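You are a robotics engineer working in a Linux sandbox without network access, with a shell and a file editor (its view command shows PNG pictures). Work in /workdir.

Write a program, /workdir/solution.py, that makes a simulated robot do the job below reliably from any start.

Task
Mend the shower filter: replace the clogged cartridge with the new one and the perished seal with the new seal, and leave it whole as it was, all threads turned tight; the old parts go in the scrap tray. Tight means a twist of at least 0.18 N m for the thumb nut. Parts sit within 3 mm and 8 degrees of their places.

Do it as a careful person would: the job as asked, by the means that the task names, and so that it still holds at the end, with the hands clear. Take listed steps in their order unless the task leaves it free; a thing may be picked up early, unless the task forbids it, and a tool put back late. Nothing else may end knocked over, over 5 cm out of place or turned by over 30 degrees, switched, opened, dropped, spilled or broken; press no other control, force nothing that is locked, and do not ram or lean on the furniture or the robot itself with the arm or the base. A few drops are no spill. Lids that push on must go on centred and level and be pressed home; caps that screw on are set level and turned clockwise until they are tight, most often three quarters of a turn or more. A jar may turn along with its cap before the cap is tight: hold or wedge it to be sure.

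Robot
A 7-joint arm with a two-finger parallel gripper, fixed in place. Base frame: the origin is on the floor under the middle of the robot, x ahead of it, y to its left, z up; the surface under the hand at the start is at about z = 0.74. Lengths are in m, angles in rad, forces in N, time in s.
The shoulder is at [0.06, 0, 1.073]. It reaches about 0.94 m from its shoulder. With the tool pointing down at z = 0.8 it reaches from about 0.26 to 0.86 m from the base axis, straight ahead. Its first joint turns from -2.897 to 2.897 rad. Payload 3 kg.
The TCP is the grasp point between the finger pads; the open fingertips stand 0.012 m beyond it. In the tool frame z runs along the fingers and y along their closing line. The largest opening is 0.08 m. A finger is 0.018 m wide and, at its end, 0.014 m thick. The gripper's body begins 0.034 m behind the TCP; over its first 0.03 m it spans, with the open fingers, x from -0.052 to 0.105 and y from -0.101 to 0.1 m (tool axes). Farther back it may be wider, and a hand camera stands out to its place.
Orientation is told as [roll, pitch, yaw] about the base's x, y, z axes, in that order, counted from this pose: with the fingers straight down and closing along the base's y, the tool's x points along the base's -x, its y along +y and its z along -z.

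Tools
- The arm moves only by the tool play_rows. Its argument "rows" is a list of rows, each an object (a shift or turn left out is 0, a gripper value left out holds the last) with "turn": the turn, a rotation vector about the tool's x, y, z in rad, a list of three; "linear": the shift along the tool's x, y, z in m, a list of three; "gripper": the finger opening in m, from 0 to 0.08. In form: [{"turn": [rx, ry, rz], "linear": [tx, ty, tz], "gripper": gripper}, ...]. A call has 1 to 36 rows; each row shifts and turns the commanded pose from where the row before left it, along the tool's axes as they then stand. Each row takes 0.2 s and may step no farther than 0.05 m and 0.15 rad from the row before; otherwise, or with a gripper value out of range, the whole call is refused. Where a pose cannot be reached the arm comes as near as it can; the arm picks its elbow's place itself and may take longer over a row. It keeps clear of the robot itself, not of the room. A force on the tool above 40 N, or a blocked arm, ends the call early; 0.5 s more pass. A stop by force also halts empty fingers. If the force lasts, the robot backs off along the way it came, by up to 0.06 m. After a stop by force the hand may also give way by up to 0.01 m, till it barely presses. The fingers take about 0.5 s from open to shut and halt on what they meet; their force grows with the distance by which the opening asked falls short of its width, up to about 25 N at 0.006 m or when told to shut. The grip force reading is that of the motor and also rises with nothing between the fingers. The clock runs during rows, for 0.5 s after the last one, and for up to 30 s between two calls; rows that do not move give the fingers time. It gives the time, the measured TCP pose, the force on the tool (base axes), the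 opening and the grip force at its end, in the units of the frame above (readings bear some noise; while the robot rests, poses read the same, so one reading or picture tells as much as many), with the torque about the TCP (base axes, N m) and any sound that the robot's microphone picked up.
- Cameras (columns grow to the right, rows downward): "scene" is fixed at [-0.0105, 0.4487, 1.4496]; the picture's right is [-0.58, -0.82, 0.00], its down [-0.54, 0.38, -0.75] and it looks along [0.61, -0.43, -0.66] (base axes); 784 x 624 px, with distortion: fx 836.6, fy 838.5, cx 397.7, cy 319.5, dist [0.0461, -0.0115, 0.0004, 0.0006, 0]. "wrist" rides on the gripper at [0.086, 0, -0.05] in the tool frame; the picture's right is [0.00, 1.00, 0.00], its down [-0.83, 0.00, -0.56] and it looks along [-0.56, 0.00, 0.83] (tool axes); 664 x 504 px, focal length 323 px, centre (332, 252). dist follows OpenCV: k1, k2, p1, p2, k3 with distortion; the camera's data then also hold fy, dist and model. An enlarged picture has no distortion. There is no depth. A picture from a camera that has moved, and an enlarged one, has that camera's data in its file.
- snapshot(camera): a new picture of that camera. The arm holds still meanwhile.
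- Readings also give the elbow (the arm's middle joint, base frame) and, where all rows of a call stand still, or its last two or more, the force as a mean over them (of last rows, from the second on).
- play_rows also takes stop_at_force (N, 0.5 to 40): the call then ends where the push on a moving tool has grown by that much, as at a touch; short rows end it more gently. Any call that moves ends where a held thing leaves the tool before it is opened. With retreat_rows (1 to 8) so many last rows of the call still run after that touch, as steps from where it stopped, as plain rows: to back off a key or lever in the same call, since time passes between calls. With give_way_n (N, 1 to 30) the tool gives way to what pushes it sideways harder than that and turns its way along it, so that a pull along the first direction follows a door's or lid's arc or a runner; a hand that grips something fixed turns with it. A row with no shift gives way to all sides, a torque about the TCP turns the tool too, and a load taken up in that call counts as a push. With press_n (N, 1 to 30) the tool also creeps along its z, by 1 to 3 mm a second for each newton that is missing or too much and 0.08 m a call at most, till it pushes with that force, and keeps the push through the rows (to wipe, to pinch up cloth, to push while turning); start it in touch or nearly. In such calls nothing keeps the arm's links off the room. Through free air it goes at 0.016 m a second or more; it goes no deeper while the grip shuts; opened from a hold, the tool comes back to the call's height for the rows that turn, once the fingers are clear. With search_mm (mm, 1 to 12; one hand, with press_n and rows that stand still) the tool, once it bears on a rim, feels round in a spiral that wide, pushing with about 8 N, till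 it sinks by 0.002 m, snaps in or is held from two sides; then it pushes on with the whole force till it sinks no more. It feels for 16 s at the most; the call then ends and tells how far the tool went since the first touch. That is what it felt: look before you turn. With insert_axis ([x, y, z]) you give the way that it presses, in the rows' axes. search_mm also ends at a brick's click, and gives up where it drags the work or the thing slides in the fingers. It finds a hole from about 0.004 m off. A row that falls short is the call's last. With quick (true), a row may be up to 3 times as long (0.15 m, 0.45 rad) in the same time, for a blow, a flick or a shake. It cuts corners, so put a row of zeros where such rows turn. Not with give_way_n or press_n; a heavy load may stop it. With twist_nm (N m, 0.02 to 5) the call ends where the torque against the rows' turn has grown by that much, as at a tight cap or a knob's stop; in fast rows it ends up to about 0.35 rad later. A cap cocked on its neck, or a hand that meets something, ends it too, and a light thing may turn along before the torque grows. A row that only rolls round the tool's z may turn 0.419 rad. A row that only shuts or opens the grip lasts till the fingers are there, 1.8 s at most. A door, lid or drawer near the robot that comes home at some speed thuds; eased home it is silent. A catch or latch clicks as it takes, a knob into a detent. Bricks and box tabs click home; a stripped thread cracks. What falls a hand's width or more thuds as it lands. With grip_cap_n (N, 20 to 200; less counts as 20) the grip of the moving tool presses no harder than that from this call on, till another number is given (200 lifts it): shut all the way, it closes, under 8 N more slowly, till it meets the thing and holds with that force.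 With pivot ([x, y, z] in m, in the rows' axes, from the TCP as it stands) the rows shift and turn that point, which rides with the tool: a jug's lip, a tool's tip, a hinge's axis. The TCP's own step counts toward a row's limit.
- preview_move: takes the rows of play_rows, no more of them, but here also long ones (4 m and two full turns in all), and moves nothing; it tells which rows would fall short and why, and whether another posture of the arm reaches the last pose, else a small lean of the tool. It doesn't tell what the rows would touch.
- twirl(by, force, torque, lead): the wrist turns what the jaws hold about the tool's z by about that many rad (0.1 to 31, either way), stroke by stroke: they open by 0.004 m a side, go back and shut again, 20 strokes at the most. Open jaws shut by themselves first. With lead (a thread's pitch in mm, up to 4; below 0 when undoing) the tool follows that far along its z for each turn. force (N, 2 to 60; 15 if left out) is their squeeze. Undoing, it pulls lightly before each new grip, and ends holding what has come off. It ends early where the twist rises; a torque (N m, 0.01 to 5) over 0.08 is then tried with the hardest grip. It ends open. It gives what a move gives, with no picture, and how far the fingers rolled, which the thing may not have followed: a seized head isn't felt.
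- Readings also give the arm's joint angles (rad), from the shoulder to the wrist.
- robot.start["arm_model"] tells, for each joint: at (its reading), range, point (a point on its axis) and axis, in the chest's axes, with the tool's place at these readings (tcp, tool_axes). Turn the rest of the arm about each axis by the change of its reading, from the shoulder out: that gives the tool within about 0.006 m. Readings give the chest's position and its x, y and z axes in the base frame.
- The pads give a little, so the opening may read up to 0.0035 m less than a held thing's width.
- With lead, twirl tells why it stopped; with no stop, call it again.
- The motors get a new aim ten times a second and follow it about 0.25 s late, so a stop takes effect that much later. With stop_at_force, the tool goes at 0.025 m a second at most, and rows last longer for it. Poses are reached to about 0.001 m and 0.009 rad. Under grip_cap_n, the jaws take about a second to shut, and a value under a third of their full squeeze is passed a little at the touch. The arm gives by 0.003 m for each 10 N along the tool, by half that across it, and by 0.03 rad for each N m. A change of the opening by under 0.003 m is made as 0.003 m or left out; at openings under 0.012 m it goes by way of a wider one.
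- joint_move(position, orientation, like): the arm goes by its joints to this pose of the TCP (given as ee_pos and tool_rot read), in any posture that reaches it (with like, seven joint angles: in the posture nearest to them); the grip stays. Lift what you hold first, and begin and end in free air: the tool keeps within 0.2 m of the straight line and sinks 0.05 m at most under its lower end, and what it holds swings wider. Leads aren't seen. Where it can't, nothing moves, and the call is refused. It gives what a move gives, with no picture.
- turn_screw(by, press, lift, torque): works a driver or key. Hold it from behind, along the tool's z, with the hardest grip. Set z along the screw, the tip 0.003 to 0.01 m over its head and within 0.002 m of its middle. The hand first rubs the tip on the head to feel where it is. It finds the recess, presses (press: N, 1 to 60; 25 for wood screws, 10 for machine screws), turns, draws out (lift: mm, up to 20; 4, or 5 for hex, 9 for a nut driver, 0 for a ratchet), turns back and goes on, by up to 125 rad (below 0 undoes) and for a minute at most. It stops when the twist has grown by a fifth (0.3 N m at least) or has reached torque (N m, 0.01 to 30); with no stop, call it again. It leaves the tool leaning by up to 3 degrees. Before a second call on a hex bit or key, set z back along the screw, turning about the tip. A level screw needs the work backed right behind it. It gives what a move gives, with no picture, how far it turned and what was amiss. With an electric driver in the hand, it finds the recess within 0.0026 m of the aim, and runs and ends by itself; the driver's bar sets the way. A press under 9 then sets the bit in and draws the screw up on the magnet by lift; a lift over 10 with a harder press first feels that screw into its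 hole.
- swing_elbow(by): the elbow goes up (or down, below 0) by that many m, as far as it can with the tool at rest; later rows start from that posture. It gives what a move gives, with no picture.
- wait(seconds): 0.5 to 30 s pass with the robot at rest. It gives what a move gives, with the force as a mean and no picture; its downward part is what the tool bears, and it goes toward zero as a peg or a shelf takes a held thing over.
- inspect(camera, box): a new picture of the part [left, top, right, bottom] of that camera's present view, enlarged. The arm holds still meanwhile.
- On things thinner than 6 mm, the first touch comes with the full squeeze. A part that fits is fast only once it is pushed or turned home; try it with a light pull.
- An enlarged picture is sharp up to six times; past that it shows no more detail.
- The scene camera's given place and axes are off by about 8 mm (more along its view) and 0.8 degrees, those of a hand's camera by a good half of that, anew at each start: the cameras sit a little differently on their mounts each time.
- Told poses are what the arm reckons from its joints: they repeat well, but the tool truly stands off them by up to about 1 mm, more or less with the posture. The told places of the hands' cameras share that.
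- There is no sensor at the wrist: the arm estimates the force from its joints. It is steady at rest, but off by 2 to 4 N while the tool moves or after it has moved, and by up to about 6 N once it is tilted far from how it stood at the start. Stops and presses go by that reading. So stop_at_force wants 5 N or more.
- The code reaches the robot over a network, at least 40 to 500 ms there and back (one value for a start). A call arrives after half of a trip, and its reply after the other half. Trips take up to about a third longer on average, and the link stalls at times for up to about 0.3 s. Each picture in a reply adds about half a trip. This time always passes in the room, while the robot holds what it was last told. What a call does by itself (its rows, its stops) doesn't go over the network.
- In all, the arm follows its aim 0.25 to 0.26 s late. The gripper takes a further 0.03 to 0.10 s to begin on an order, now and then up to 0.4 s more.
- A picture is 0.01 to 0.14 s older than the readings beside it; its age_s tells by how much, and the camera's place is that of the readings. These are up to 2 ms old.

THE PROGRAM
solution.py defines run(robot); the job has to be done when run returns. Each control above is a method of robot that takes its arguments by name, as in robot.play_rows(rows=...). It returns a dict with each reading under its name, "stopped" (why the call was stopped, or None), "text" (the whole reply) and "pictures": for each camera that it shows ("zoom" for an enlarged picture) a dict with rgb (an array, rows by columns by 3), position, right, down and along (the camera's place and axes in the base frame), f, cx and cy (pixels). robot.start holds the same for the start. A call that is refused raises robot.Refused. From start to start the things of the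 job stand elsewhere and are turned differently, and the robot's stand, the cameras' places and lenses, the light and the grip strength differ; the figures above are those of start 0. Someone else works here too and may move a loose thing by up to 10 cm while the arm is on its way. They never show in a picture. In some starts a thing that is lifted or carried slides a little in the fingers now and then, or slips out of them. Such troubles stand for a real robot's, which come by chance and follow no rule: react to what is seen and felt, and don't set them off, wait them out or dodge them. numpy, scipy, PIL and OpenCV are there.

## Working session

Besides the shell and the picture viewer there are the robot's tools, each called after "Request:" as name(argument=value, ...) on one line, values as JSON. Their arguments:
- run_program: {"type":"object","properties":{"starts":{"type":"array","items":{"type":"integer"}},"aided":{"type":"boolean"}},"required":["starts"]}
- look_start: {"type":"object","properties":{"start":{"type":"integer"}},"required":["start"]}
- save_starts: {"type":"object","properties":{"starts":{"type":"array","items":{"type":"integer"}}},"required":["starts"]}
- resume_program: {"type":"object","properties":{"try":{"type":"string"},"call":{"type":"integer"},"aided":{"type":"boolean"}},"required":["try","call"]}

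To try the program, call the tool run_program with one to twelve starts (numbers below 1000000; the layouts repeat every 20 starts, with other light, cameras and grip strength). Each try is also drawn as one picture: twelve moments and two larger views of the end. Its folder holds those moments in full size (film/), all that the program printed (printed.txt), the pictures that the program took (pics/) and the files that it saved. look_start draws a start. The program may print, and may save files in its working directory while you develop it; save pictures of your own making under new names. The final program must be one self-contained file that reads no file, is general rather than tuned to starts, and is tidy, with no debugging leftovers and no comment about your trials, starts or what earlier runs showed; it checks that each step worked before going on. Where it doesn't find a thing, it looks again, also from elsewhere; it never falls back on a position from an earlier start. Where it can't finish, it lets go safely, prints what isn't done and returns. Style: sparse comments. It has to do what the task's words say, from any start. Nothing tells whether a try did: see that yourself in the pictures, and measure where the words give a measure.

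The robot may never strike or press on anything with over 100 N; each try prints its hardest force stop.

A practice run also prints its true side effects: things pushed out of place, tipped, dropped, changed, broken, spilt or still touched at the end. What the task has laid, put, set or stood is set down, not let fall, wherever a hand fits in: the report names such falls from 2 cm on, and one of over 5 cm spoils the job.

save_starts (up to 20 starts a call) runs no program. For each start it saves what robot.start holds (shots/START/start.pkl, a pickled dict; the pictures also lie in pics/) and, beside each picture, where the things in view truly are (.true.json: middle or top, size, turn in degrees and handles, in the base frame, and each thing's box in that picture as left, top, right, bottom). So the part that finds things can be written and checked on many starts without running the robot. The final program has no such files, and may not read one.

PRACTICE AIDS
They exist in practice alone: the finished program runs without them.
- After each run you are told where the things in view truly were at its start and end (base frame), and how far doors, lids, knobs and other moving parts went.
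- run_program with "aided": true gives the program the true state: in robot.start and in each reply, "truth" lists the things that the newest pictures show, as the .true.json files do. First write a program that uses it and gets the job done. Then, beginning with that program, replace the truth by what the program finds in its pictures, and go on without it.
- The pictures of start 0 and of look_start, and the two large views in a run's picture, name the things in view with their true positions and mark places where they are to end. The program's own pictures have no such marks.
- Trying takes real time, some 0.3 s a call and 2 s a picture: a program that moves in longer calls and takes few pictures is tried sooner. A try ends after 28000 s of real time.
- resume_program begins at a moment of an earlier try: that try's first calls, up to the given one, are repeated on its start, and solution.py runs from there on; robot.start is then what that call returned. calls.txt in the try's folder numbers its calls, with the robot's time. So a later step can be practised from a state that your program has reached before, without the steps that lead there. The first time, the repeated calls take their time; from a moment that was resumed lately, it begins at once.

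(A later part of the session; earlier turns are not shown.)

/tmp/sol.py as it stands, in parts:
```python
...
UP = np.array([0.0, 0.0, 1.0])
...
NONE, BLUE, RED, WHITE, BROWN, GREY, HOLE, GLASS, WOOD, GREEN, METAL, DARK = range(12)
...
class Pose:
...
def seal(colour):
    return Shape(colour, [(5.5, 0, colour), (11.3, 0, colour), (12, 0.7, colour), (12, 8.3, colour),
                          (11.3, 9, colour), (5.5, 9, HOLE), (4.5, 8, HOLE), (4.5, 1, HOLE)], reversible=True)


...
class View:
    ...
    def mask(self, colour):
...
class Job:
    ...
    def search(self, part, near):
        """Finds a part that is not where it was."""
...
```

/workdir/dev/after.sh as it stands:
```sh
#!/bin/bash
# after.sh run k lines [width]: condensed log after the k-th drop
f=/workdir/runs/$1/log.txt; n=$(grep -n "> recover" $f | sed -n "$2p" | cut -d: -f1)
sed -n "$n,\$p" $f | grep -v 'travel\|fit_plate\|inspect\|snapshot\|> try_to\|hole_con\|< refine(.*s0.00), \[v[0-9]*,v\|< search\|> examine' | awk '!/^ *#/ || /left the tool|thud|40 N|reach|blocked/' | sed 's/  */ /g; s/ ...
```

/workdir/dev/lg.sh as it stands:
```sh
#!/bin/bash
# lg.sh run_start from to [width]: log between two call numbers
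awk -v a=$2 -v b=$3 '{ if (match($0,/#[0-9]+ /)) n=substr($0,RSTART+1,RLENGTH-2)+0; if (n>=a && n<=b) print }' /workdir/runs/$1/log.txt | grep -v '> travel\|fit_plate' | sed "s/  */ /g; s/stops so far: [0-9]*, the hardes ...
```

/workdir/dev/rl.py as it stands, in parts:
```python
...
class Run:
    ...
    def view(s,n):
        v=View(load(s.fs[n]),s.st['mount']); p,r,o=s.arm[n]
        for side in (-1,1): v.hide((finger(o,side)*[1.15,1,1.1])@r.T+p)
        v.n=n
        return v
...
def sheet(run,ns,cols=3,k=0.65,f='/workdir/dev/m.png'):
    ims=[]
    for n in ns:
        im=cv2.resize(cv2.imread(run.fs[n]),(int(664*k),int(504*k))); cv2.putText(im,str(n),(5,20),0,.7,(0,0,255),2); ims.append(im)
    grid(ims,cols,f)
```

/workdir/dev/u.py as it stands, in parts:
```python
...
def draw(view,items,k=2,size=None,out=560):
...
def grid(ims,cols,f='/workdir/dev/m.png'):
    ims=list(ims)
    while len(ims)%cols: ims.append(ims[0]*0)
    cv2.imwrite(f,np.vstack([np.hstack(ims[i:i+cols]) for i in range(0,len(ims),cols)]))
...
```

Request:
run_program(starts=[2,3,4,5,7,8,9,10], aided=true)

```text
start 2: the program ran to its end; ended at 1082 s after 641 calls; force stops 0; side effects: wf perished was dropped, not set down; picture: runs/032_start2/film.png
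truly, at the start (base frame, m): filter head middle [0.788, 0.153, 0.817], turned -114.0 degrees; carbon block middle [0.788, 0.153, 0.811], turned -114.0 degrees; new cartridge middle [0.73, -0.046, 0.762], turned -102.0 degrees; filter cover middle [0.788, 0.153, 0.828], turned -114.0 degrees; new seal middle [0.716, -0.115, 0.748], turned -102.0 degrees; thumb nut middle [0.788, 0.153, 0.89], turned -114.0 degrees; clogged cartridge middle [0.788, 0.153, 0.847], turned -114.0 degrees; perished seal middle [0.788, 0.153, 0.875], turned -114.0 degrees; scrap top [0.714, 0.365, 0.744], turned -83.0 degrees; scrap tray middle [0.714, 0.365, 0.754], turned -83.0 degrees
truly, at the end (base frame, m): filter head middle [0.801, 0.142, 0.817], turned -104.0 degrees; carbon block middle [0.801, 0.143, 0.811], turned -110.0 degrees; new cartridge middle [0.801, 0.143, 0.847], turned 30.0 degrees; filter cover middle [0.801, 0.143, 0.828], turned -111.0 degrees; new seal middle [0.801, 0.142, 0.875], turned 111.0 degrees; thumb nut middle [0.801, 0.142, 0.89], turned 112.0 degrees; clogged cartridge middle [0.714, 0.364, 0.762], turned -89.0 degrees; perished seal middle [0.812, 0.226, 0.751], turned -11.0 degrees; scrap top [0.714, 0.365, 0.744], turned -83.0 degrees; filter leaflet middle [1.061, 0.2, 0.873], turned -89.0 degrees; filter tray middle [0.724, -0.078, 0.745], turned -101.0 degrees; scrap tray middle [0.714, 0.365, 0.754], turned -83.0 degrees
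Not done: the perished seal may not be in the scrap tray (the perished seal could not be put in its place).

start 3: the program ran to its end; ended at 649 s after 466 calls; force stops 0; side effects: none; picture: runs/032_start3/film.png
truly, at the start (base frame, m): filter head middle [0.661, 0.08, 0.817], turned -84.0 degrees; carbon block middle [0.661, 0.08, 0.811], turned -84.0 degrees; new cartridge middle [0.731, -0.086, 0.762], turned -91.0 degrees; filter cover middle [0.661, 0.08, 0.828], turned -84.0 degrees; new seal middle [0.73, -0.156, 0.748], turned -91.0 degrees; thumb nut middle [0.661, 0.08, 0.89], turned -84.0 degrees; clogged cartridge middle [0.661, 0.08, 0.847], turned -84.0 degrees; perished seal middle [0.661, 0.08, 0.875], turned -84.0 degrees; scrap top [0.71, 0.322, 0.744], turned -116.0 degrees; scrap tray middle [0.71, 0.322, 0.754], turned -116.0 degrees
truly, at the end (base frame, m): filter head middle [0.665, 0.081, 0.817], turned -82.0 degrees; carbon block middle [0.666, 0.082, 0.811], turned -81.0 degrees; new cartridge middle [0.666, 0.082, 0.847], turned -54.0 degrees; filter cover middle [0.665, 0.082, 0.828], turned -93.0 degrees; new seal middle [0.666, 0.081, 0.875], turned -20.0 degrees; thumb nut middle [0.665, 0.081, 0.89], turned 104.0 degrees; clogged cartridge middle [0.707, 0.312, 0.762], turned -74.0 degrees; perished seal middle [0.73, 0.361, 0.748], turned -37.0 degrees; scrap top [0.711, 0.324, 0.744], turned -115.0 degrees; filter tray middle [0.731, -0.116, 0.745], turned -91.0 degrees; scrap tray middle [0.711, 0.324, 0.754], turned -115.0 degrees

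start 4: the program ran to its end; ended at 812 s after 452 calls; force stops 0; side effects: none; picture: runs/032_start4/film.png
truly, at the start (base frame, m): filter head middle [0.554, 0.13, 0.817], turned -53.0 degrees; carbon block middle [0.554, 0.13, 0.811], turned -53.0 degrees; new cartridge middle [0.582, -0.031, 0.762], turned -89.0 degrees; filter cover middle [0.554, 0.13, 0.828], turned -53.0 degrees; new seal middle [0.584, -0.101, 0.748], turned -89.0 degrees; thumb nut middle [0.554, 0.13, 0.89], turned -53.0 degrees; clogged cartridge middle [0.554, 0.13, 0.847], turned -53.0 degrees; perished seal middle [0.554, 0.13, 0.875], turned -53.0 degrees; scrap top [0.569, 0.408, 0.744], turned -59.0 degrees; scrap tray middle [0.569, 0.408, 0.754], turned -59.0 degrees
truly, at the end (base frame, m): filter head middle [0.564, 0.134, 0.817], turned -50.0 degrees; carbon block middle [0.564, 0.134, 0.811], turned -50.0 degrees; new cartridge middle [0.564, 0.134, 0.847], turned -55.0 degrees; filter cover middle [0.564, 0.134, 0.828], turned -46.0 degrees; new seal middle [0.564, 0.134, 0.875], turned -95.0 degrees; thumb nut middle [0.564, 0.134, 0.89], turned -82.0 degrees; clogged cartridge middle [0.571, 0.422, 0.766], turned 36.0 degrees; perished seal middle [0.589, 0.371, 0.748], turned 60.0 degrees; scrap top [0.569, 0.408, 0.744], turned -59.0 degrees; filter tray middle [0.583, -0.061, 0.745], turned -89.0 degrees; filter leaflet middle [0.853, 0.114, 0.873], turned -93.0 degrees; scrap tray middle [0.569, 0.408, 0.754], turned -59.0 degrees

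start 5: the program ran to its end; ended at 226 s after 115 calls; force stops 0; side effects: wf nut on the floor; picture: runs/032_start5/film.png
truly, at the start (base frame, m): filter head middle [0.656, 0.06, 0.817], turned -82.0 degrees; carbon block middle [0.656, 0.06, 0.811], turned -82.0 degrees; new cartridge middle [0.637, -0.135, 0.762], turned -94.0 degrees; filter cover middle [0.656, 0.06, 0.828], turned -82.0 degrees; new seal middle [0.633, -0.205, 0.748], turned -94.0 degrees; thumb nut middle [0.656, 0.06, 0.89], turned -82.0 degrees; clogged cartridge middle [0.656, 0.06, 0.847], turned -82.0 degrees; perished seal middle [0.656, 0.06, 0.875], turned -82.0 degrees; scrap top [0.606, 0.267, 0.744], turned -71.0 degrees
truly, at the end (base frame, m): filter head middle [0.646, 0.062, 0.817], turned -90.0 degrees; carbon block middle [0.646, 0.062, 0.811], turned -90.0 degrees; new cartridge middle [0.637, -0.135, 0.762], turned -94.0 degrees; filter cover middle [0.646, 0.062, 0.828], turned -90.0 degrees; new seal middle [0.633, -0.205, 0.748], turned -94.0 degrees; thumb nut middle [0.154, -0.204, 0.01], turned 75.0 degrees; clogged cartridge middle [0.646, 0.062, 0.847], turned -90.0 degrees; perished seal middle [0.646, 0.062, 0.876], turned -90.0 degrees; scrap top [0.606, 0.267, 0.744], turned -71.0 degrees; filter tray middle [0.635, -0.165, 0.745], turned -94.0 degrees; yellow t-shirt middle [0.883, -0.431, 0.772], its own corners (two of the hem, then the upper outer ends) [[0.806, -0.436, 0.742], [0.876, -0.428, 0.741], [0.935, -0.525, 0.741], [0.829, -0.361, 0.741]], the middle of its top edge [0.974, -0.457, 0.742], 20% lying open
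Stopped: the thumb nut was not found. Not done: taking off the thumb nut, scrapping the perished seal, taking off the cover, scrapping the clogged cartridge, fitting the new cartridge, putting back the cover, fitting the new seal, screwing the thumb nut tight.

start 7: the program ran to its end; ended at 606 s after 445 calls; force stops 0; side effects: wf perished was dropped, not set down; picture: runs/032_start7/film.png
truly, at the start (base frame, m): filter head middle [0.555, 0.163, 0.817], turned -140.0 degrees; carbon block middle [0.555, 0.163, 0.811], turned -140.0 degrees; new cartridge middle [0.699, -0.039, 0.762], turned -96.0 degrees; filter cover middle [0.555, 0.163, 0.828], turned -140.0 degrees; new seal middle [0.691, -0.108, 0.748], turned -96.0 degrees; thumb nut middle [0.555, 0.163, 0.89], turned -140.0 degrees; clogged cartridge middle [0.555, 0.163, 0.847], turned -140.0 degrees; perished seal middle [0.555, 0.163, 0.875], turned -140.0 degrees; scrap top [0.662, 0.361, 0.744], turned -81.0 degrees; filter tray middle [0.696, -0.069, 0.745], turned -96.0 degrees
truly, at the end (base frame, m): filter head middle [0.554, 0.162, 0.817], turned -141.0 degrees; carbon block middle [0.554, 0.161, 0.811], turned -144.0 degrees; new cartridge middle [0.554, 0.161, 0.847], turned -60.0 degrees; filter cover middle [0.554, 0.162, 0.828], turned -173.0 degrees; new seal middle [0.554, 0.162, 0.875], turned -83.0 degrees; thumb nut middle [0.554, 0.162, 0.89], turned -169.0 degrees; clogged cartridge middle [0.663, 0.364, 0.762], turned -132.0 degrees; perished seal middle [0.71, 0.322, 0.748], turned 20.0 degrees; scrap top [0.662, 0.361, 0.744], turned -81.0 degrees; scrap tray middle [0.662, 0.361, 0.754], turned -81.0 degrees; filter tray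 middle [0.696, -0.069, 0.745], turned -96.0 degrees

start 8: the program ran to its end; ended at 690 s after 373 calls; force stops 0; side effects: none; picture: runs/032_start8/film.png
truly, at the start (base frame, m): filter head middle [0.594, 0.262, 0.817], turned -70.0 degrees; carbon block middle [0.594, 0.262, 0.811], turned -70.0 degrees; new cartridge middle [0.752, -0.016, 0.762], turned -108.0 degrees; filter cover middle [0.594, 0.262, 0.828], turned -70.0 degrees; new seal middle [0.73, -0.083, 0.748], turned -108.0 degrees; thumb nut middle [0.594, 0.262, 0.89], turned -70.0 degrees; clogged cartridge middle [0.594, 0.262, 0.847], turned -70.0 degrees; perished seal middle [0.594, 0.262, 0.875], turned -70.0 degrees; scrap top [0.718, 0.456, 0.744], turned -84.0 degrees
truly, at the end (base frame, m): filter head middle [0.6, 0.266, 0.817], turned -63.0 degrees; carbon block middle [0.6, 0.267, 0.811], turned -63.0 degrees; new cartridge middle [0.6, 0.266, 0.847], turned -66.0 degrees; filter cover middle [0.6, 0.266, 0.828], turned -3.0 degrees; new seal middle [0.6, 0.266, 0.876], turned 145.0 degrees; clogged cartridge middle [0.722, 0.437, 0.762], turned -33.0 degrees; perished seal middle [0.688, 0.473, 0.748], turned -75.0 degrees; scrap top [0.718, 0.456, 0.744], turned -84.0 degrees; filter tray middle [0.743, -0.045, 0.745], turned -108.0 degrees; filter leaflet middle [1.012, 0.256, 0.873], turned -87.0 degrees; scrap tray middle [0.718, 0.456, 0.754], turned -84.0 degrees
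Stopped: the thumb nut was not found. Not done: screwing the thumb nut tight.

start 9: the program ran to its end; ended at 958 s after 579 calls; force stops 0; side effects: none; picture: runs/032_start9/film.png
truly, at the start (base frame, m): filter head middle [0.61, 0.034, 0.817], turned -75.0 degrees; carbon block middle [0.61, 0.034, 0.811], turned -75.0 degrees; new cartridge middle [0.544, -0.203, 0.762], turned -87.0 degrees; filter cover middle [0.61, 0.034, 0.828], turned -75.0 degrees; new seal middle [0.547, -0.272, 0.748], turned -87.0 degrees; thumb nut middle [0.61, 0.034, 0.89], turned -75.0 degrees; clogged cartridge middle [0.61, 0.034, 0.847], turned -75.0 degrees; perished seal middle [0.61, 0.034, 0.875], turned -75.0 degrees; scrap top [0.508, 0.252, 0.744], turned -110.0 degrees; scrap tray middle [0.508, 0.252, 0.754], turned -110.0 degrees
truly, at the end (base frame, m): filter head middle [0.616, 0.037, 0.817], turned -70.0 degrees; carbon block middle [0.617, 0.038, 0.811], turned -70.0 degrees; new cartridge middle [0.616, 0.037, 0.847], turned -45.0 degrees; filter cover middle [0.678, -0.15, 0.769], turned -79.0 degrees; new seal middle [0.547, -0.272, 0.748], turned -87.0 degrees; thumb nut middle [0.469, 0.0, 0.75], turned 133.0 degrees; clogged cartridge middle [0.512, 0.262, 0.762], turned -47.0 degrees; perished seal middle [0.497, 0.208, 0.748], turned -5.0 degrees; scrap top [0.508, 0.252, 0.744], turned -110.0 degrees; filter tray middle [0.546, -0.232, 0.745], turned -87.0 degrees; filter leaflet middle [0.878, 0.017, 0.873], turned -77.0 degrees; yellow t-shirt middle [0.782, -0.481, 0.772], its own corners (two of the hem, then the upper outer ends) [[0.706, -0.486, 0.742], [0.776, -0.478, 0.741], [0.835, -0.575, 0.741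], [0.729, -0.411, 0.741]], the middle of its top edge [0.874, -0.507, 0.742], 20% lying open
Stopped: the cover could not be put in its place. Not done: putting back the cover, fitting the new seal, screwing the thumb nut tight.

start 10: the program ran to its end; ended at 893 s after 514 calls; force stops 0; side effects: none; picture: runs/032_start10/film.png
truly, at the start (base frame, m): filter head middle [0.529, 0.038, 0.817], turned -73.0 degrees; carbon block middle [0.529, 0.038, 0.811], turned -73.0 degrees; new cartridge middle [0.568, -0.149, 0.762], turned -81.0 degrees; filter cover middle [0.529, 0.038, 0.828], turned -73.0 degrees; new seal middle [0.579, -0.218, 0.748], turned -81.0 degrees; thumb nut middle [0.529, 0.038, 0.89], turned -73.0 degrees; clogged cartridge middle [0.529, 0.038, 0.847], turned -73.0 degrees; perished seal middle [0.529, 0.038, 0.875], turned -73.0 degrees; scrap top [0.556, 0.23, 0.744], turned -85.0 degrees; filter tray middle [0.572, -0.179, 0.745], turned -81.0 degrees; scrap tray middle [0.556, 0.23, 0.754], turned -85.0 degrees; filter leaflet middle [0.9, 0.118, 0.873], turned -97.0 degrees
truly, at the end (base frame, m): filter head middle [0.524, 0.036, 0.817], turned -69.0 degrees; carbon block middle [0.524, 0.035, 0.811], turned -69.0 degrees; new cartridge middle [0.524, 0.035, 0.847], turned -49.0 degrees; filter cover middle [0.524, 0.035, 0.828], turned -66.0 degrees; new seal middle [0.524, 0.036, 0.875], turned 66.0 degrees; thumb nut middle [0.524, 0.036, 0.89], turned 166.0 degrees; clogged cartridge middle [0.568, 0.224, 0.762], turned -52.0 degrees; perished seal middle [0.551, 0.27, 0.748], turned 25.0 degrees; scrap top [0.556, 0.23, 0.744], turned -85.0 degrees; scrap tray middle [0.556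, 0.23, 0.754], turned -85.0 degrees; filter tray middle [0.572, -0.179, 0.745], turned -81.0 degrees; filter leaflet middle [0.9, 0.118, 0.873], turned -97.0 degrees
```

```bash
cd /workdir; for s in 2 3 4 5 7 8 9 10; do echo "$s: $(grep -h "INJECT\|left the tool" runs/032_start$s/log.txt | sed 's/.*left the tool.*/natural/; s/ *INJECT//' | tr '\n' ';')"; done; dev/after.sh 032_start2 1 30 200
```

```text
2:  perished seal 0.3 0; new cartridge 0.75 0;natural;
3:  clogged cartridge 0.2 0; new seal 0.8 0;
4:  clogged cartridge 0.6 0;natural;
5:  thumb nut 0.3 0;
7:  perished seal 0.6 0; cover 0.15 0;
8:  cover 0.35 0;natural; thumb nut 0.75 0;
9:  perished seal 0.9 0; cover 0.75 0;
10:  thumb nut 0.2 0;natural; new seal 0.3 0.8;
 > recover(perished seal)
 > search(perished seal, [0.774 0.213 0.890])
 < candidates(perished seal, v107) = [P([0.775 0.213 0.754] [0. 0. 1.] s0.80),P([0.766 0.308 0.755] [1. 0. 0.] s0.47),P([0.686 0.372 0.748] [0. 0. 1.] s0.27),P([0.756 0.388 0.748] [0. 0. 1.] s0.27),P(
 < examine = P([0.774 0.212 0.755] [0. 0. 1.] s0.83) TRUE [0.774, 0.212, 0.756] tilt0 @111
 < plan_grasp(perished seal, False) = [[0.774 0.212 0.766],rot[-1.13 0. -0.26],0.038,0.045] 
 < refine(perished seal, P([0.774 0.212 0.755] [0. 0. 1.] s0.83), [v114]) = P([0.774 0.212 0.756] [0. 0. 1.] s0.97) TRUE [0.774, 0.212, 0.756] tilt0 @114
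 < refine(perished seal, P([0.774 0.212 0.756] [0. 0. 1.] s0.97), [v117]) = P([0.775 0.210 0.755] [0. 0. 1.] s0.51) TRUE [0.774, 0.212, 0.756] tilt0 @117
 < try_to_pick = False 
 < plan_grasp(perished seal, False) = [[0.775 0.210 0.766],rot[2.06 0. 0.87],0.038,0.045] 
 #120 36r t=236.8 p=[0.773, 0.211, 0.904] r=[-0.004, 0.279, 0.402] F=[1.0, 0.7, -0.5] Tz=0.07 o=0.038 g=0.0 out of reach, approached as far as the arm can: row 22 (row 22: the arm is stretched; short 
 ! try_to_pick Blocked('a pose is out of reach')
 < plan_grasp(perished seal, False) = [[0.775 0.210 0.765],rot[-1.14 0. -0.26],0.038,0.065] 
 < refine(perished seal, P([0.775 0.210 0.755] [0. 0. 1.] s0.51), [v122]) = P([0.775 0.213 0.756 ] [0. 0. 1.] s0.93) TRUE [0.775, 0.213, 0.756] tilt0 @122
 < refine(perished seal, P([0.775 0.213 0.756 ] [0. 0. 1.] s0.93), [v125]) = P([0.776 0.210 0.755] [0. 0. 1.] s0.50) TRUE [0.775, 0.213, 0.756] tilt0 @125
 < try_to_pick = False 
 < plan_grasp(perished seal, False) = [[0.776 0.210 0.766],rot[-1.14 -0. -0.26],0.038,0.065] 
 < refine(perished seal, P([0.776 0.210 0.755] [0. 0. 1.] s0.50), [v129]) = P([0.777 0.213 0.756 ] [0. 0. 1.] s0.99) TRUE [0.776, 0.213, 0.756] tilt0 @129
 < refine(perished seal, P([0.777 0.213 0.756 ] [0. 0. 1.] s0.99), [v132]) = P([0.778 0.211 0.755] [0. 0. 1.] s0.42) TRUE [0.776, 0.213, 0.756] tilt0 @132
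 < try_to_pick = False 
 < plan_grasp(perished seal, False) = [[0.778 0.211 0.766 ],rot[-1.14 0. -0.26],0.038,0.065] 
 < refine(perished seal, P([0.778 0.211 0.755] [0. 0. 1.] s0.42), [v136]) = P([0.777 0.214 0.756 ] [0. 0. 1.] s0.97) TRUE [0.777, 0.214, 0.756] tilt0 @136
 < refine(perished seal, P([0.777 0.214 0.756 ] [0. 0. 1.] s0.97), [v139]) = P([0.778 0.211 0.755] [0. 0. 1.] s0.37) TRUE [0.777, 0.214, 0.756] tilt0 @139
 < try_to_pick = False 
 < plan_grasp(perished seal, False) = [[0.778 0.211 0.766],rot[-1.13 0. -0.26],0.038,0.065] 
 < refine(perished seal, P([0.778 0.211 0.755] [0. 0. 1.] s0.37), [v143]) = P([0.779 0.214 0.755] [0. 0. 1.] s0.97) TRUE [0.778, 0.214, 0.756] tilt0 @143
 < refine(perished seal, P([0.779 0.214 0.755] [0. 0. 1.] s0.97), [v146]) = P([0.780 0.211 0.755] [0. 0. 1.] s0.39) TRUE [0.778, 0.214, 0.756] tilt0 @146
 < try_to_pick = False 
 < plan_grasp(perished seal, False) = [[0.780 0.211 0.766 ],rot[-1.13 -0. -0.26],0.038,0.065] 
 < refine(perished seal, P([0.780 0.211 0.755] [0. 0. 1.] s0.39), [v148]) = P([0.779 0.214 0.756 ] [0. 0. 1.] s0.97) TRUE [0.778, 0.214, 0.756] tilt0 @148
 < refine(perished seal, P([0.779 0.214 0.756 ] [0. 0. 1.] s0.97), [v151]) = P([0.780 0.212 0.755] [0. 0. 1.] s0.40) TRUE [0.778, 0.214, 0.756] tilt0 @151
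```

```bash
cd /workdir; dev/lg.sh 032_start2 115 118 170; echo; dev/after.sh 032_start9 1 7 170; echo; dev/after.sh 032_start9 2 22 170; cd dev; python3 - <<'EOF'
from rl import *
r=Run('032_start2'); ims=[]
for n,c in ((114,(.774,.212,.756)),(117,(.774,.212,.756)),(117,(.775,.210,.755))):
    ims.append(draw(r.view(n),[(seal(GREY),Pose(np.array(c),UP))],size=130,out=400))
v=r.view(117); ims.append(cv2.resize(np.dstack([v.mask(GREY),v.mask(GREY),1-v.clear]).astype(np.uint8)*255,(400,400)))
grid(ims,4)
EOF
```

```text
 #115 2r t=223.4 p=[0.7749,0.2133,0.8117] r=[0.0,-0.262,-1.134] F=[0.0,0.8,0.1] Tz=-0.03 o=0.0384 g=0.1
 #116 10r {saf: 6.0} t=226.1 p=[0.7746,0.2129,0.7668] r=[0.0,-0.262,-1.134] F=[-1.1,0.0,-0.5] Tz=0.08 o=0.0384 g=0.0
 #117 inspect {'camera': 'wrist','box': [189,254,476,472]}
 < refine(perished seal,P([0.7745 0.2128 0.7561] ax[0. 0. 1.] s0.97),[v117]) = P([0.7756 0.2103 0.7551] ax[0. 0. 1.] s0.51) TRUE [0.774,0.212,0.756] yaw-79.0 tilt0 [0.752
 #118 2r t=228.0 p=[0.7746,0.2131,0.7671] r=[0.0,-0.262,-1.134] F=[-1.1,0.0,-0.7] Tz=0.08 o=0.0177 g=37.3

 > recover(perished seal)
 > search(perished seal, [0.497 0.209 0.791])
 < candidates(perished seal, v105) = [P([0.563 0.295 0.756] [0.38 0.92 0. ] s0.56),P([0.532 0.189 0.748] [0. 0. 1.] s0.34),P([0.537 0.213 0.748] [0. 0. 1.] s0.28),P([0.54
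 < examine = None TRUE [0.497, 0.208, 0.748] tilt0 @109
 < examine = None TRUE [0.497, 0.208, 0.748] tilt0 @113
 < candidates(perished seal, v115) = [P([ 0.618 -0.031 0.744] [0. 0. 1.] s0.44),P([0.601 0.000 0.762] [1. 0. 0.] s0.57),P([ 0.614 -0.019 0.754] [0. 0. 1.] s0.41),P([0.525
 < examine = None TRUE [0.497, 0.208, 0.748] tilt0 @119

 > recover(cover)
 > search(cover, [ 0.64 -0.017 0.951])
 < candidates(cover, v200) = [P([0.719 0.096 0.783] [0. 0. 1.] s0.20)] TRUE [0.784, -0.259, 0.769] tilt90 @200
 < examine = None TRUE [0.784, -0.259, 0.769] tilt90 @204
 < candidates(cover, v206) = [P([ 0.786 -0.258 0.769] [-0.56 0.83 0. ] s0.79),P([ 0.721 -0.181 0.783] [0. 0. 1.] s0.60),P([0.708 0.115 0.783] [0. 0. 1.] s0.22)] TRUE [0.7
 < examine = P([ 0.785 -0.257 0.768] [-0.51 0.86 -0. ] s0.78) TRUE [0.784, -0.259, 0.769] tilt90 @210
 < plan_grasp(cover, True) = [[ 0.772 -0.236 0.775],rot[-1.03 -0. -0.09],0.072,0.085] 
 < refine(cover, P([ 0.785 -0.257 0.768] [-0.51 0.86 -0. ] s0.78), [v213]) = P([ 0.785 -0.258 0.768] [-0.51 0.86 -0. ] s0.74) TRUE [0.784, -0.259, 0.769] tilt90 @213
 < try_to_pick = False 
 < plan_grasp(cover, True) = [[ 0.772 -0.236 0.777],rot[-1.04 0. -0.44],0.072,0.105] 
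 < refine(cover, P([ 0.785 -0.258 0.768] [-0.51 0.86 -0. ] s0.74), [v233]) = P([ 0.790 -0.260 0.768] [-0.45 0.89 -0. ] s0.83) TRUE [0.789, -0.261, 0.768] tilt90 @233
 < try_to_pick = False 
 < plan_grasp(cover, True) = [[ 0.780 -0.239 0.776],rot[ 2.04 -0. -0.17],0.072,0.065] 
 < refine(cover, P([ 0.790 -0.260 0.768] [-0.45 0.89 -0. ] s0.83), [v249]) = P([ 0.790 -0.260 0.768] [-0.46 0.89 0. ] s0.67) TRUE [0.789, -0.261, 0.768] tilt90 @249
 < refine(cover, P([ 0.790 -0.260 0.768] [-0.46 0.89 0. ] s0.67), [v254]) = P([ 0.790 -0.26 0.769 ] [-0.45 0.89 -0. ] s0.64) TRUE [0.789, -0.261, 0.768] tilt90 @254
 < try_to_pick = True 
 grasp in_hand P([ 0.024 -0.001 0.004 ] [-0.98 0. 0.18] s0.79)  TRUE [0.79, -0.261, 0.788] tilt90 @257
 > park(cover)
 < plan_release([[[ 0.68 -0.165],0.010],[[ 0.68 -0.12],0.010],[[ 0.68 -0.135],0.010],[[ = [[ 0.68 -0.165],rot[ 0.16 0. -0.17]] 
 > set_down([ 0.68 -0.165], rot[ 0.16 0. -0.17])
 grasp in_hand P([0.023 0.000 0.004 ] [-0.98 -0. 0.18] s0.69)  TRUE [0.679, -0.163, 0.794] tilt90 @259
 < refine(cover, P([ 0.68 -0.165 0.783] [0. 0. 1.]), [v266]) = P([ 0.68 -0.165 0.783] [0. 0. 1.]) TRUE [0.678, -0.164, 0.769] tilt90 @266
```

View /workdir/dev/m.png

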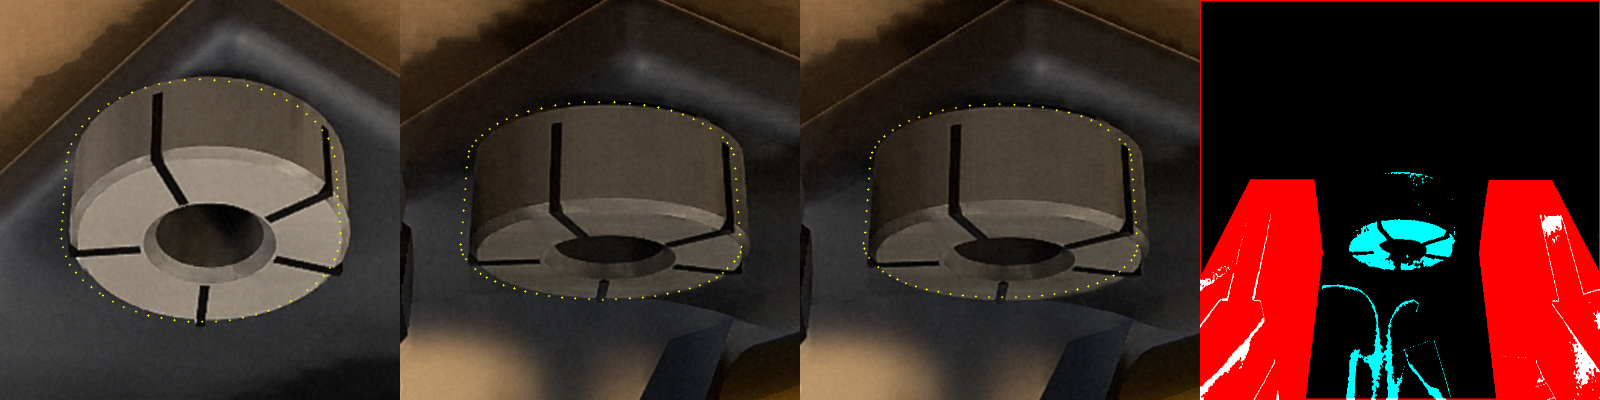

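```bash
cd /workdir; dev/after.sh 032_start9 2 400 150 | tail -n +23 | grep "plan_grasp\|^ grasp\|examine\|Blocked\|try_to\|reach" | head -24; echo; dev/lg.sh 032_start9 214 232 130 | head -20;  echo; dev/after.sh 032_start8 3 16 190
```

```text
 < examine = P([ 0.679 -0.163 0.769] [ 0.99 0.16 -0.01] s0.90) TRUE [0.678, -0.164, 0.769] tilt90 @273
 < plan_grasp(cover, True) = [[ 0.704 -0.159 0.769],rot[0.16 0. 0. ],0.072,0.045] 
 < try_to_pick = True 
 grasp in_hand P([0.024 0.000 0.000] [-1. -0. 0.02] s0.72)  TRUE [0.679, -0.164, 0.788] tilt90 @282
 grasp in_hand P([ 0.024 0.000 -0.000] [-1. -0. 0.] s0.88)  TRUE [0.678, -0.151, 0.795] tilt90 @284
 < examine = P([ 0.680 -0.149 0.769] [ 0.99 0.17 -0. ] s0.60) TRUE [0.678, -0.15, 0.769] tilt90 @298
 < plan_grasp(cover, True) = [[ 0.705 -0.145 0.769],rot[0.17 0. 0. ],0.072,0.045] 
 < try_to_pick = True 
 grasp in_hand P([ 0.025 0.000 -0.000] [-1. 0. -0.] s0.81)  TRUE [0.678, -0.15, 0.788] tilt90 @307
 grasp in_hand P([ 0.025 -0.000 -0.000] [-1. 0. -0.] s0.79)  TRUE [0.679, -0.151, 0.793] tilt90 @309
 < examine = P([ 0.680 -0.148 0.768] [0.98 0.19 0. ] s0.72) TRUE [0.678, -0.149, 0.769] tilt90 @323
 < plan_grasp(cover, True) = [[ 0.704 -0.143 0.768],rot[0.19 0. 0. ],0.072,0.045] 
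 < try_to_pick = True 
 grasp in_hand P([ 0.025 0.000 -0.001] [-1. -0.01 -0. ] s0.83)  TRUE [0.679, -0.149, 0.789] tilt90 @332
 grasp in_hand P([ 0.024 0.000 -0.001] [-1. -0.01 -0. ] s0.89)  TRUE [0.678, -0.15, 0.794] tilt90 @334
 < examine = P([ 0.680 -0.147 0.770] [0.99 0.17 0. ] s0.76) TRUE [0.678, -0.148, 0.769] tilt90 @348
 < plan_grasp(cover, True) = [[ 0.704 -0.143 0.770],rot[0.17 0. 0. ],0.072,0.045] 
 < try_to_pick = True 
 grasp in_hand P([ 0.025 -0.000 0.000] [-1. 0. 0.] s0.81)  TRUE [0.678, -0.148, 0.788] tilt90 @357
 grasp in_hand P([0.025 0.000 0.001 ] [-1. 0. 0.] s0.80)  TRUE [0.678, -0.151, 0.794] tilt90 @359
 < examine = P([ 0.677 -0.134 0.768] [ 0.98 0.18 -0. ] s0.74) TRUE [0.676, -0.136, 0.769] tilt90 @373
 < plan_grasp(cover, True) = [[ 0.702 -0.130 0.768],rot[0.18 0. 0. ],0.072,0.045] 
 < try_to_pick = True 
 grasp in_hand P([ 0.025 -0.000 -0.001] [-1. -0. -0.] s0.83)  TRUE [0.676, -0.135, 0.789] tilt90 @382

 #214 2r t=401.0 p=[0.773,-0.2367,0.8613] r=[0.003,-0.084,-1.031] F=[-0.8,1.6,0.2] Tz=0.07 o=0.0718 g=0.0
 #215 18r {saf: 6.0} t=402.4 p=[0.7733,-0.2375,0.8529] r=[0.003,-0.089,-1.028] F=[-0.8,0.7,-0.7] Tz=0.06 o=0.0718 g=0.0 stopped in
 #216 2r t=403.4 p=[0.773,-0.2371,0.8552] r=[0.003,-0.089,-1.028] F=[-0.5,0.1,-0.8] Tz=-0.01 o=0.0718 g=0.1
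 #217 16r {saf: 6.0} t=404.6 p=[0.7733,-0.2374,0.848] r=[0.003,-0.089,-1.03] F=[-0.6,2.5,1.5] Tz=0.12 o=0.0718 g=0.2 stopped in ro
 #218 2r t=405.6 p=[0.7727,-0.237,0.8499] r=[0.003,-0.089,-1.031] F=[0.2,3.2,0.1] Tz=-0.04 o=0.0718 g=0.1
 #219 15r {saf: 6.0} t=406.8 p=[0.7728,-0.237,0.8465] r=[0.003,-0.089,-1.031] F=[0.5,0.5,-0.4] Tz=0.06 o=0.0718 g=0.0 stopped in r
 #220 2r t=407.8 p=[0.7727,-0.237,0.8474] r=[0.002,-0.089,-1.031] F=[0.4,1.7,-0.3] Tz=-0.01 o=0.0718 g=0.1
 #221 15r {saf: 6.0} t=409.4 p=[0.7725,-0.2367,0.8337] r=[0.003,-0.087,-1.035] F=[-0.5,0.4,0.1] Tz=0.02 o=0.0718 g=0.1 stopped in 
 #222 2r t=410.3 p=[0.7729,-0.2366,0.8354] r=[0.002,-0.087,-1.035] F=[-0.9,-0.4,-0.8] Tz=-0.07 o=0.0718 g=0.1
 #223 12r {saf: 6.0} t=411.7 p=[0.7733,-0.2377,0.8278] r=[0.002,-0.087,-1.033] F=[0.1,1.8,0.6] Tz=-0.07 o=0.0718 g=0.1 stopped in 
 #224 2r t=412.7 p=[0.7732,-0.2375,0.8295] r=[0.0,-0.087,-1.033] F=[-0.4,2.5,0.2] Tz=-0.09 o=0.0718 g=0.0
 #225 11r {saf: 6.0} t=413.8 p=[0.7728,-0.2372,0.8254] r=[0.002,-0.087,-1.033] F=[0.1,1.2,-0.4] Tz=-0.04 o=0.0718 g=0.1 stopped in
 #226 2r t=414.8 p=[0.773,-0.2371,0.8277] r=[0.0,-0.087,-1.033] F=[0.7,1.0,0.1] Tz=-0.13 o=0.0718 g=0.1
 #227 11r {saf: 6.0} t=416.2 p=[0.7728,-0.2372,0.8202] r=[-0.002,-0.086,-1.031] F=[-0.3,0.7,-0.8] Tz=0.04 o=0.0718 g=0.0 stopped i
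 #228 2r t=417.2 p=[0.7731,-0.237,0.8217] r=[-0.002,-0.087,-1.031] F=[-0.8,0.7,-1.0] Tz=-0.08 o=0.0718 g=0.1
 #229 10r {saf: 6.0} t=418.6 p=[0.7732,-0.2375,0.8111] r=[-0.002,-0.086,-1.031] F=[-1.7,1.0,-0.6] Tz=0.18 o=0.0718 g=0.0 stopped i
 #230 2r t=419.6 p=[0.7729,-0.2372,0.8134] r=[-0.002,-0.086,-1.031] F=[-0.2,1.7,-0.8] Tz=0.06 o=0.0718 g=0.0
 #231 2r t=420.6 p=[0.7729,-0.2372,0.8141] r=[-0.002,-0.086,-1.031] F=[-0.9,1.3,0.0] Tz=0.04 o=0.0718 g=0.0
 < try_to_pick = False 
 > try_to_pick(cover,True)
sed: -e expression #1, char 1: unknown command: ','
```

```bash
cd /workdir; dev/after.sh 032_start8 2 16 190; grep -n -B3 "left the tool" runs/032_start8/log.txt | sed 's/  */ /g' | cut -c1-140; cd dev; python3 - <<'EOF'
from rl import *
r=Run('032_start8'); ns=sorted(r.fs); 
n0=[int(m[1]) for l in open(r.d+'/log.txt') for m in [re.search(r'candidates\(thumb nut, v(\d+)',l)] if m]; print(n0)
sheet(r,n0[:9],cols=3,k=0.7)
EOF
```

```text
 > recover(thumb nut)
 > search(thumb nut, [0.575 0.234 0.920])
 < candidates(thumb nut, v265) = [] TRUE [0.119, -0.18, 0.056] tilt0 @265
 < candidates(thumb nut, v267) = [] TRUE [0.119, -0.18, 0.056] tilt0 @267
 < candidates(thumb nut, v269) = [] TRUE [0.119, -0.18, 0.056] tilt0 @269
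 < candidates(thumb nut, v271) = [] TRUE [0.119, -0.18, 0.056] tilt0 @271
 < candidates(thumb nut, v273) = [] TRUE [0.119, -0.18, 0.056] tilt0 @273
 < candidates(thumb nut, v275) = [] TRUE [0.119, -0.18, 0.056] tilt0 @275
 < candidates(thumb nut, v277) = [] TRUE [0.119, -0.18, 0.056] tilt0 @277
 < candidates(thumb nut, v279) = [] TRUE [0.119, -0.18, 0.056] tilt0 @279
 < candidates(thumb nut, v280) = [P([0.764 0.397 0.754] [0. 0. 1.] s0.71),P([0.714 0.123 0.750] [0. 0. 1.] s0.63),P([0.745 0.150 0.750] [0. 0. 1.] s0.52)] TRUE [0.119, -0.18, 0.056] tilt0 @2
 < examine = P([0.728 0.415 0.802] [-0.33 -0.66 0.67] s0.52) TRUE [0.119, -0.18, 0.056] tilt0 @284
 < plan_grasp(thumb nut, True) = [[0.728 0.415 0.802],rot[ 1.11 -0. -0.09],0.045,0.045] 
 < refine(thumb nut, P([0.728 0.415 0.802] [-0.33 -0.66 0.67] s0.52), [v287]) = P([0.716 0.413 0.806] [-0.35 -0.64 0.69] s0.32) TRUE [0.119, -0.18, 0.056] tilt0 @287
 > search(thumb nut, [0.728 0.415 0.802])
 < candidates(thumb nut, v290) = [] TRUE [0.119, -0.18, 0.056] tilt0 @287
414- #219 10r {'stop_at_force': 6.0} t=391.5 p=[0.7304, -0.0829, 0.7576] r=[0.005, -0.004, 0.885] F=[1.0, -0.6, -0.7] Tz=0.19 o=0.0377 g=0.0
415- #220 inspect {'camera': 'wrist', 'box': [185, 267, 473, 485]}
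416- < refine(new seal, P([ 0.7306 -0.083 0.7489] ax[0. 0. 1.] s1.00), [v220]) = P([ 0.7308 -0.0832 0.7491] ax[0. 0. 1.] s1.00) TRUE [0.73, 
417: #221 2r t=393.3 p=[0.7303, -0.083, 0.7577] r=[0.006, -0.004, 0.885] F=[1.1, -0.6, -0.8] Tz=0.18 o=0.0185 g=21.2 stopped in row 2: the h
[265, 267, 269, 271, 273, 275, 277, 279, 280, 290, 292, 294, 300, 302, 304, 306, 308, 309, 319, 321, 323, 325, 327, 329, 331, 333, 334, 344, 346, 348, 354, 356, 358, 360, 362, 363]
```

View /workdir/dev/m.png

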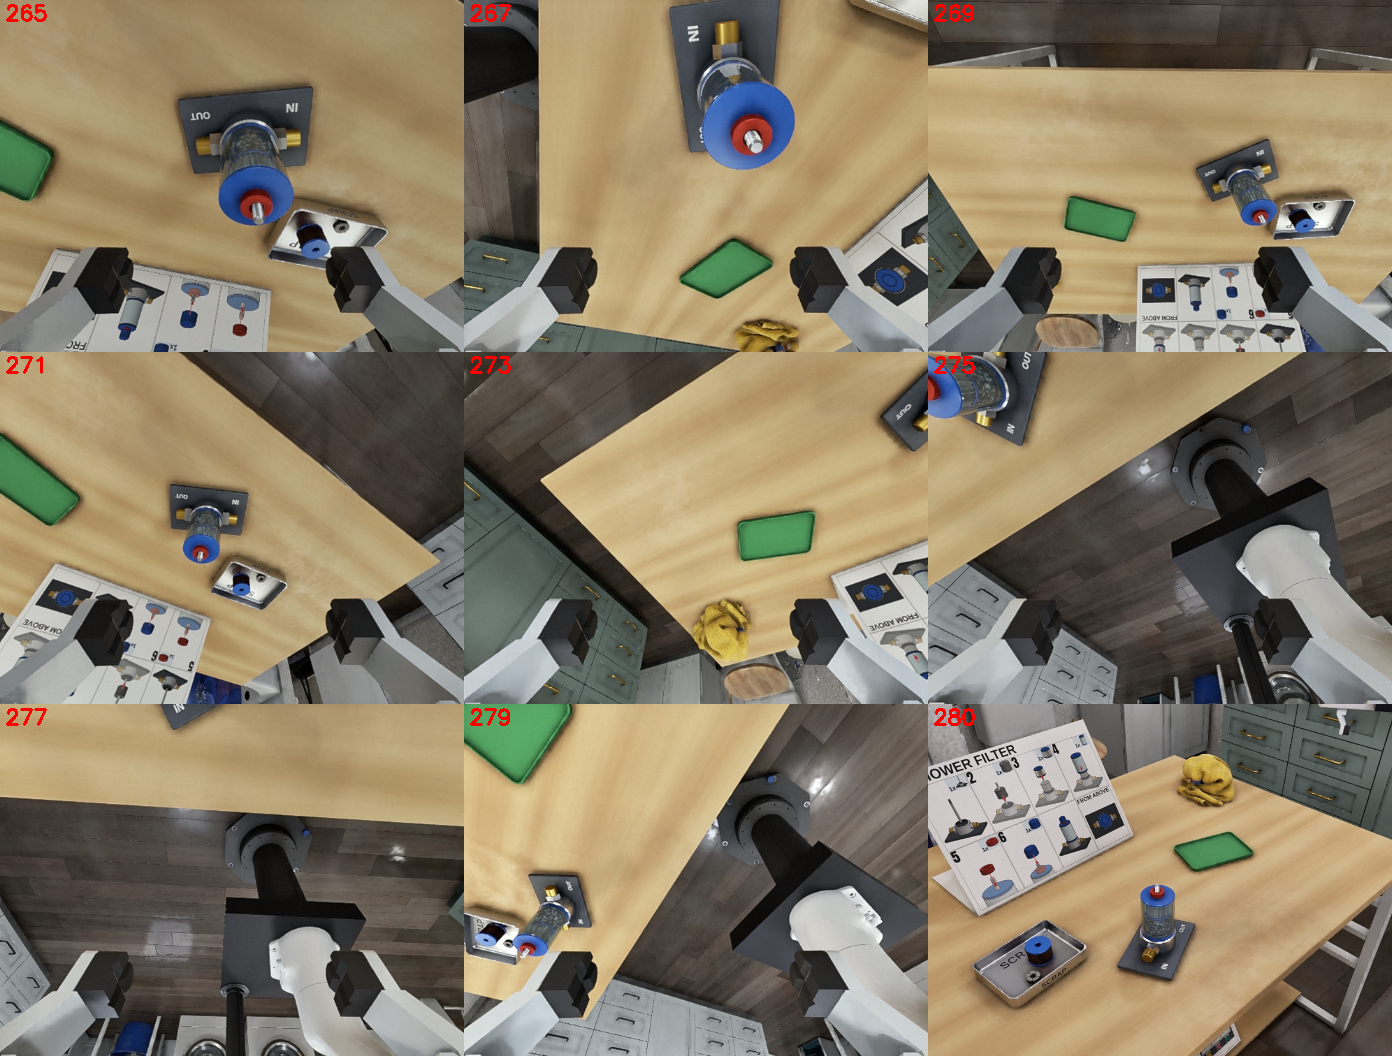

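```bash
cd /workdir; sed -n 417p runs/032_start8/log.txt | sed 's/  */ /g' | cut -c100-400; sed -n 418,422p runs/032_start8/log.txt | sed 's/  */ /g' | cut -c1-150; dev/after.sh 032_start9 1 60 150 | grep -B100 -m1 CHECKPOINT | grep -v candidates | tail -8; dev/after.sh 032_start7 1 60 150 | grep -B100 -m1 CHECKPOINT | grep -v candidates | cut -c1-120
```

```text
0.0185 g=21.2 stopped in row 2: the held thing left the tool; the commanded pose is now the measured one
 #222 2r t=394.6 p=[0.7303, -0.083, 0.7577] r=[0.006, -0.004, 0.885] F=[1.1, -0.6, -0.8] Tz=0.18 o=0.0374 g=0.2
 #223 2r t=395.8 p=[0.7303, -0.083, 0.7576] r=[0.006, -0.004, 0.885] F=[1.0, -0.6, -0.9] Tz=0.18 o=0.0216 g=3.1
 #224 6r t=397.6 p=[0.7303, -0.083, 0.7779] r=[0.005, -0.004, 0.885] F=[-0.6, -1.0, -4.2] Tz=0.32 o=0.0216 g=3.4
 < try_to_pick = True 
 #225 inspect {'camera': 'wrist', 'box': [221, 294, 439, 459]}
 > recover(perished seal)
 > search(perished seal, [0.497 0.209 0.791])
 < examine = None TRUE [0.497, 0.208, 0.748] tilt0 @109
 < examine = None TRUE [0.497, 0.208, 0.748] tilt0 @113
 < examine = None TRUE [0.497, 0.208, 0.748] tilt0 @119
 < examine = None TRUE [0.497, 0.208, 0.748] tilt0 @123
 < examine = P([0.505 0.212 0.740] [0.31 0.18 0.93] s0.62) TRUE [0.497, 0.208, 0.748] tilt0 @129
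CHECKPOINT 129 3
 > recover(perished seal)
 > search(perished seal, [0.617 0.311 0.846])
 < examine = P([0.709 0.321 0.753] [ 0.35 -0.05 0.94] s0.75) TRUE [0.71, 0.322, 0.748] tilt180 @104
CHECKPOINT 104 3
```

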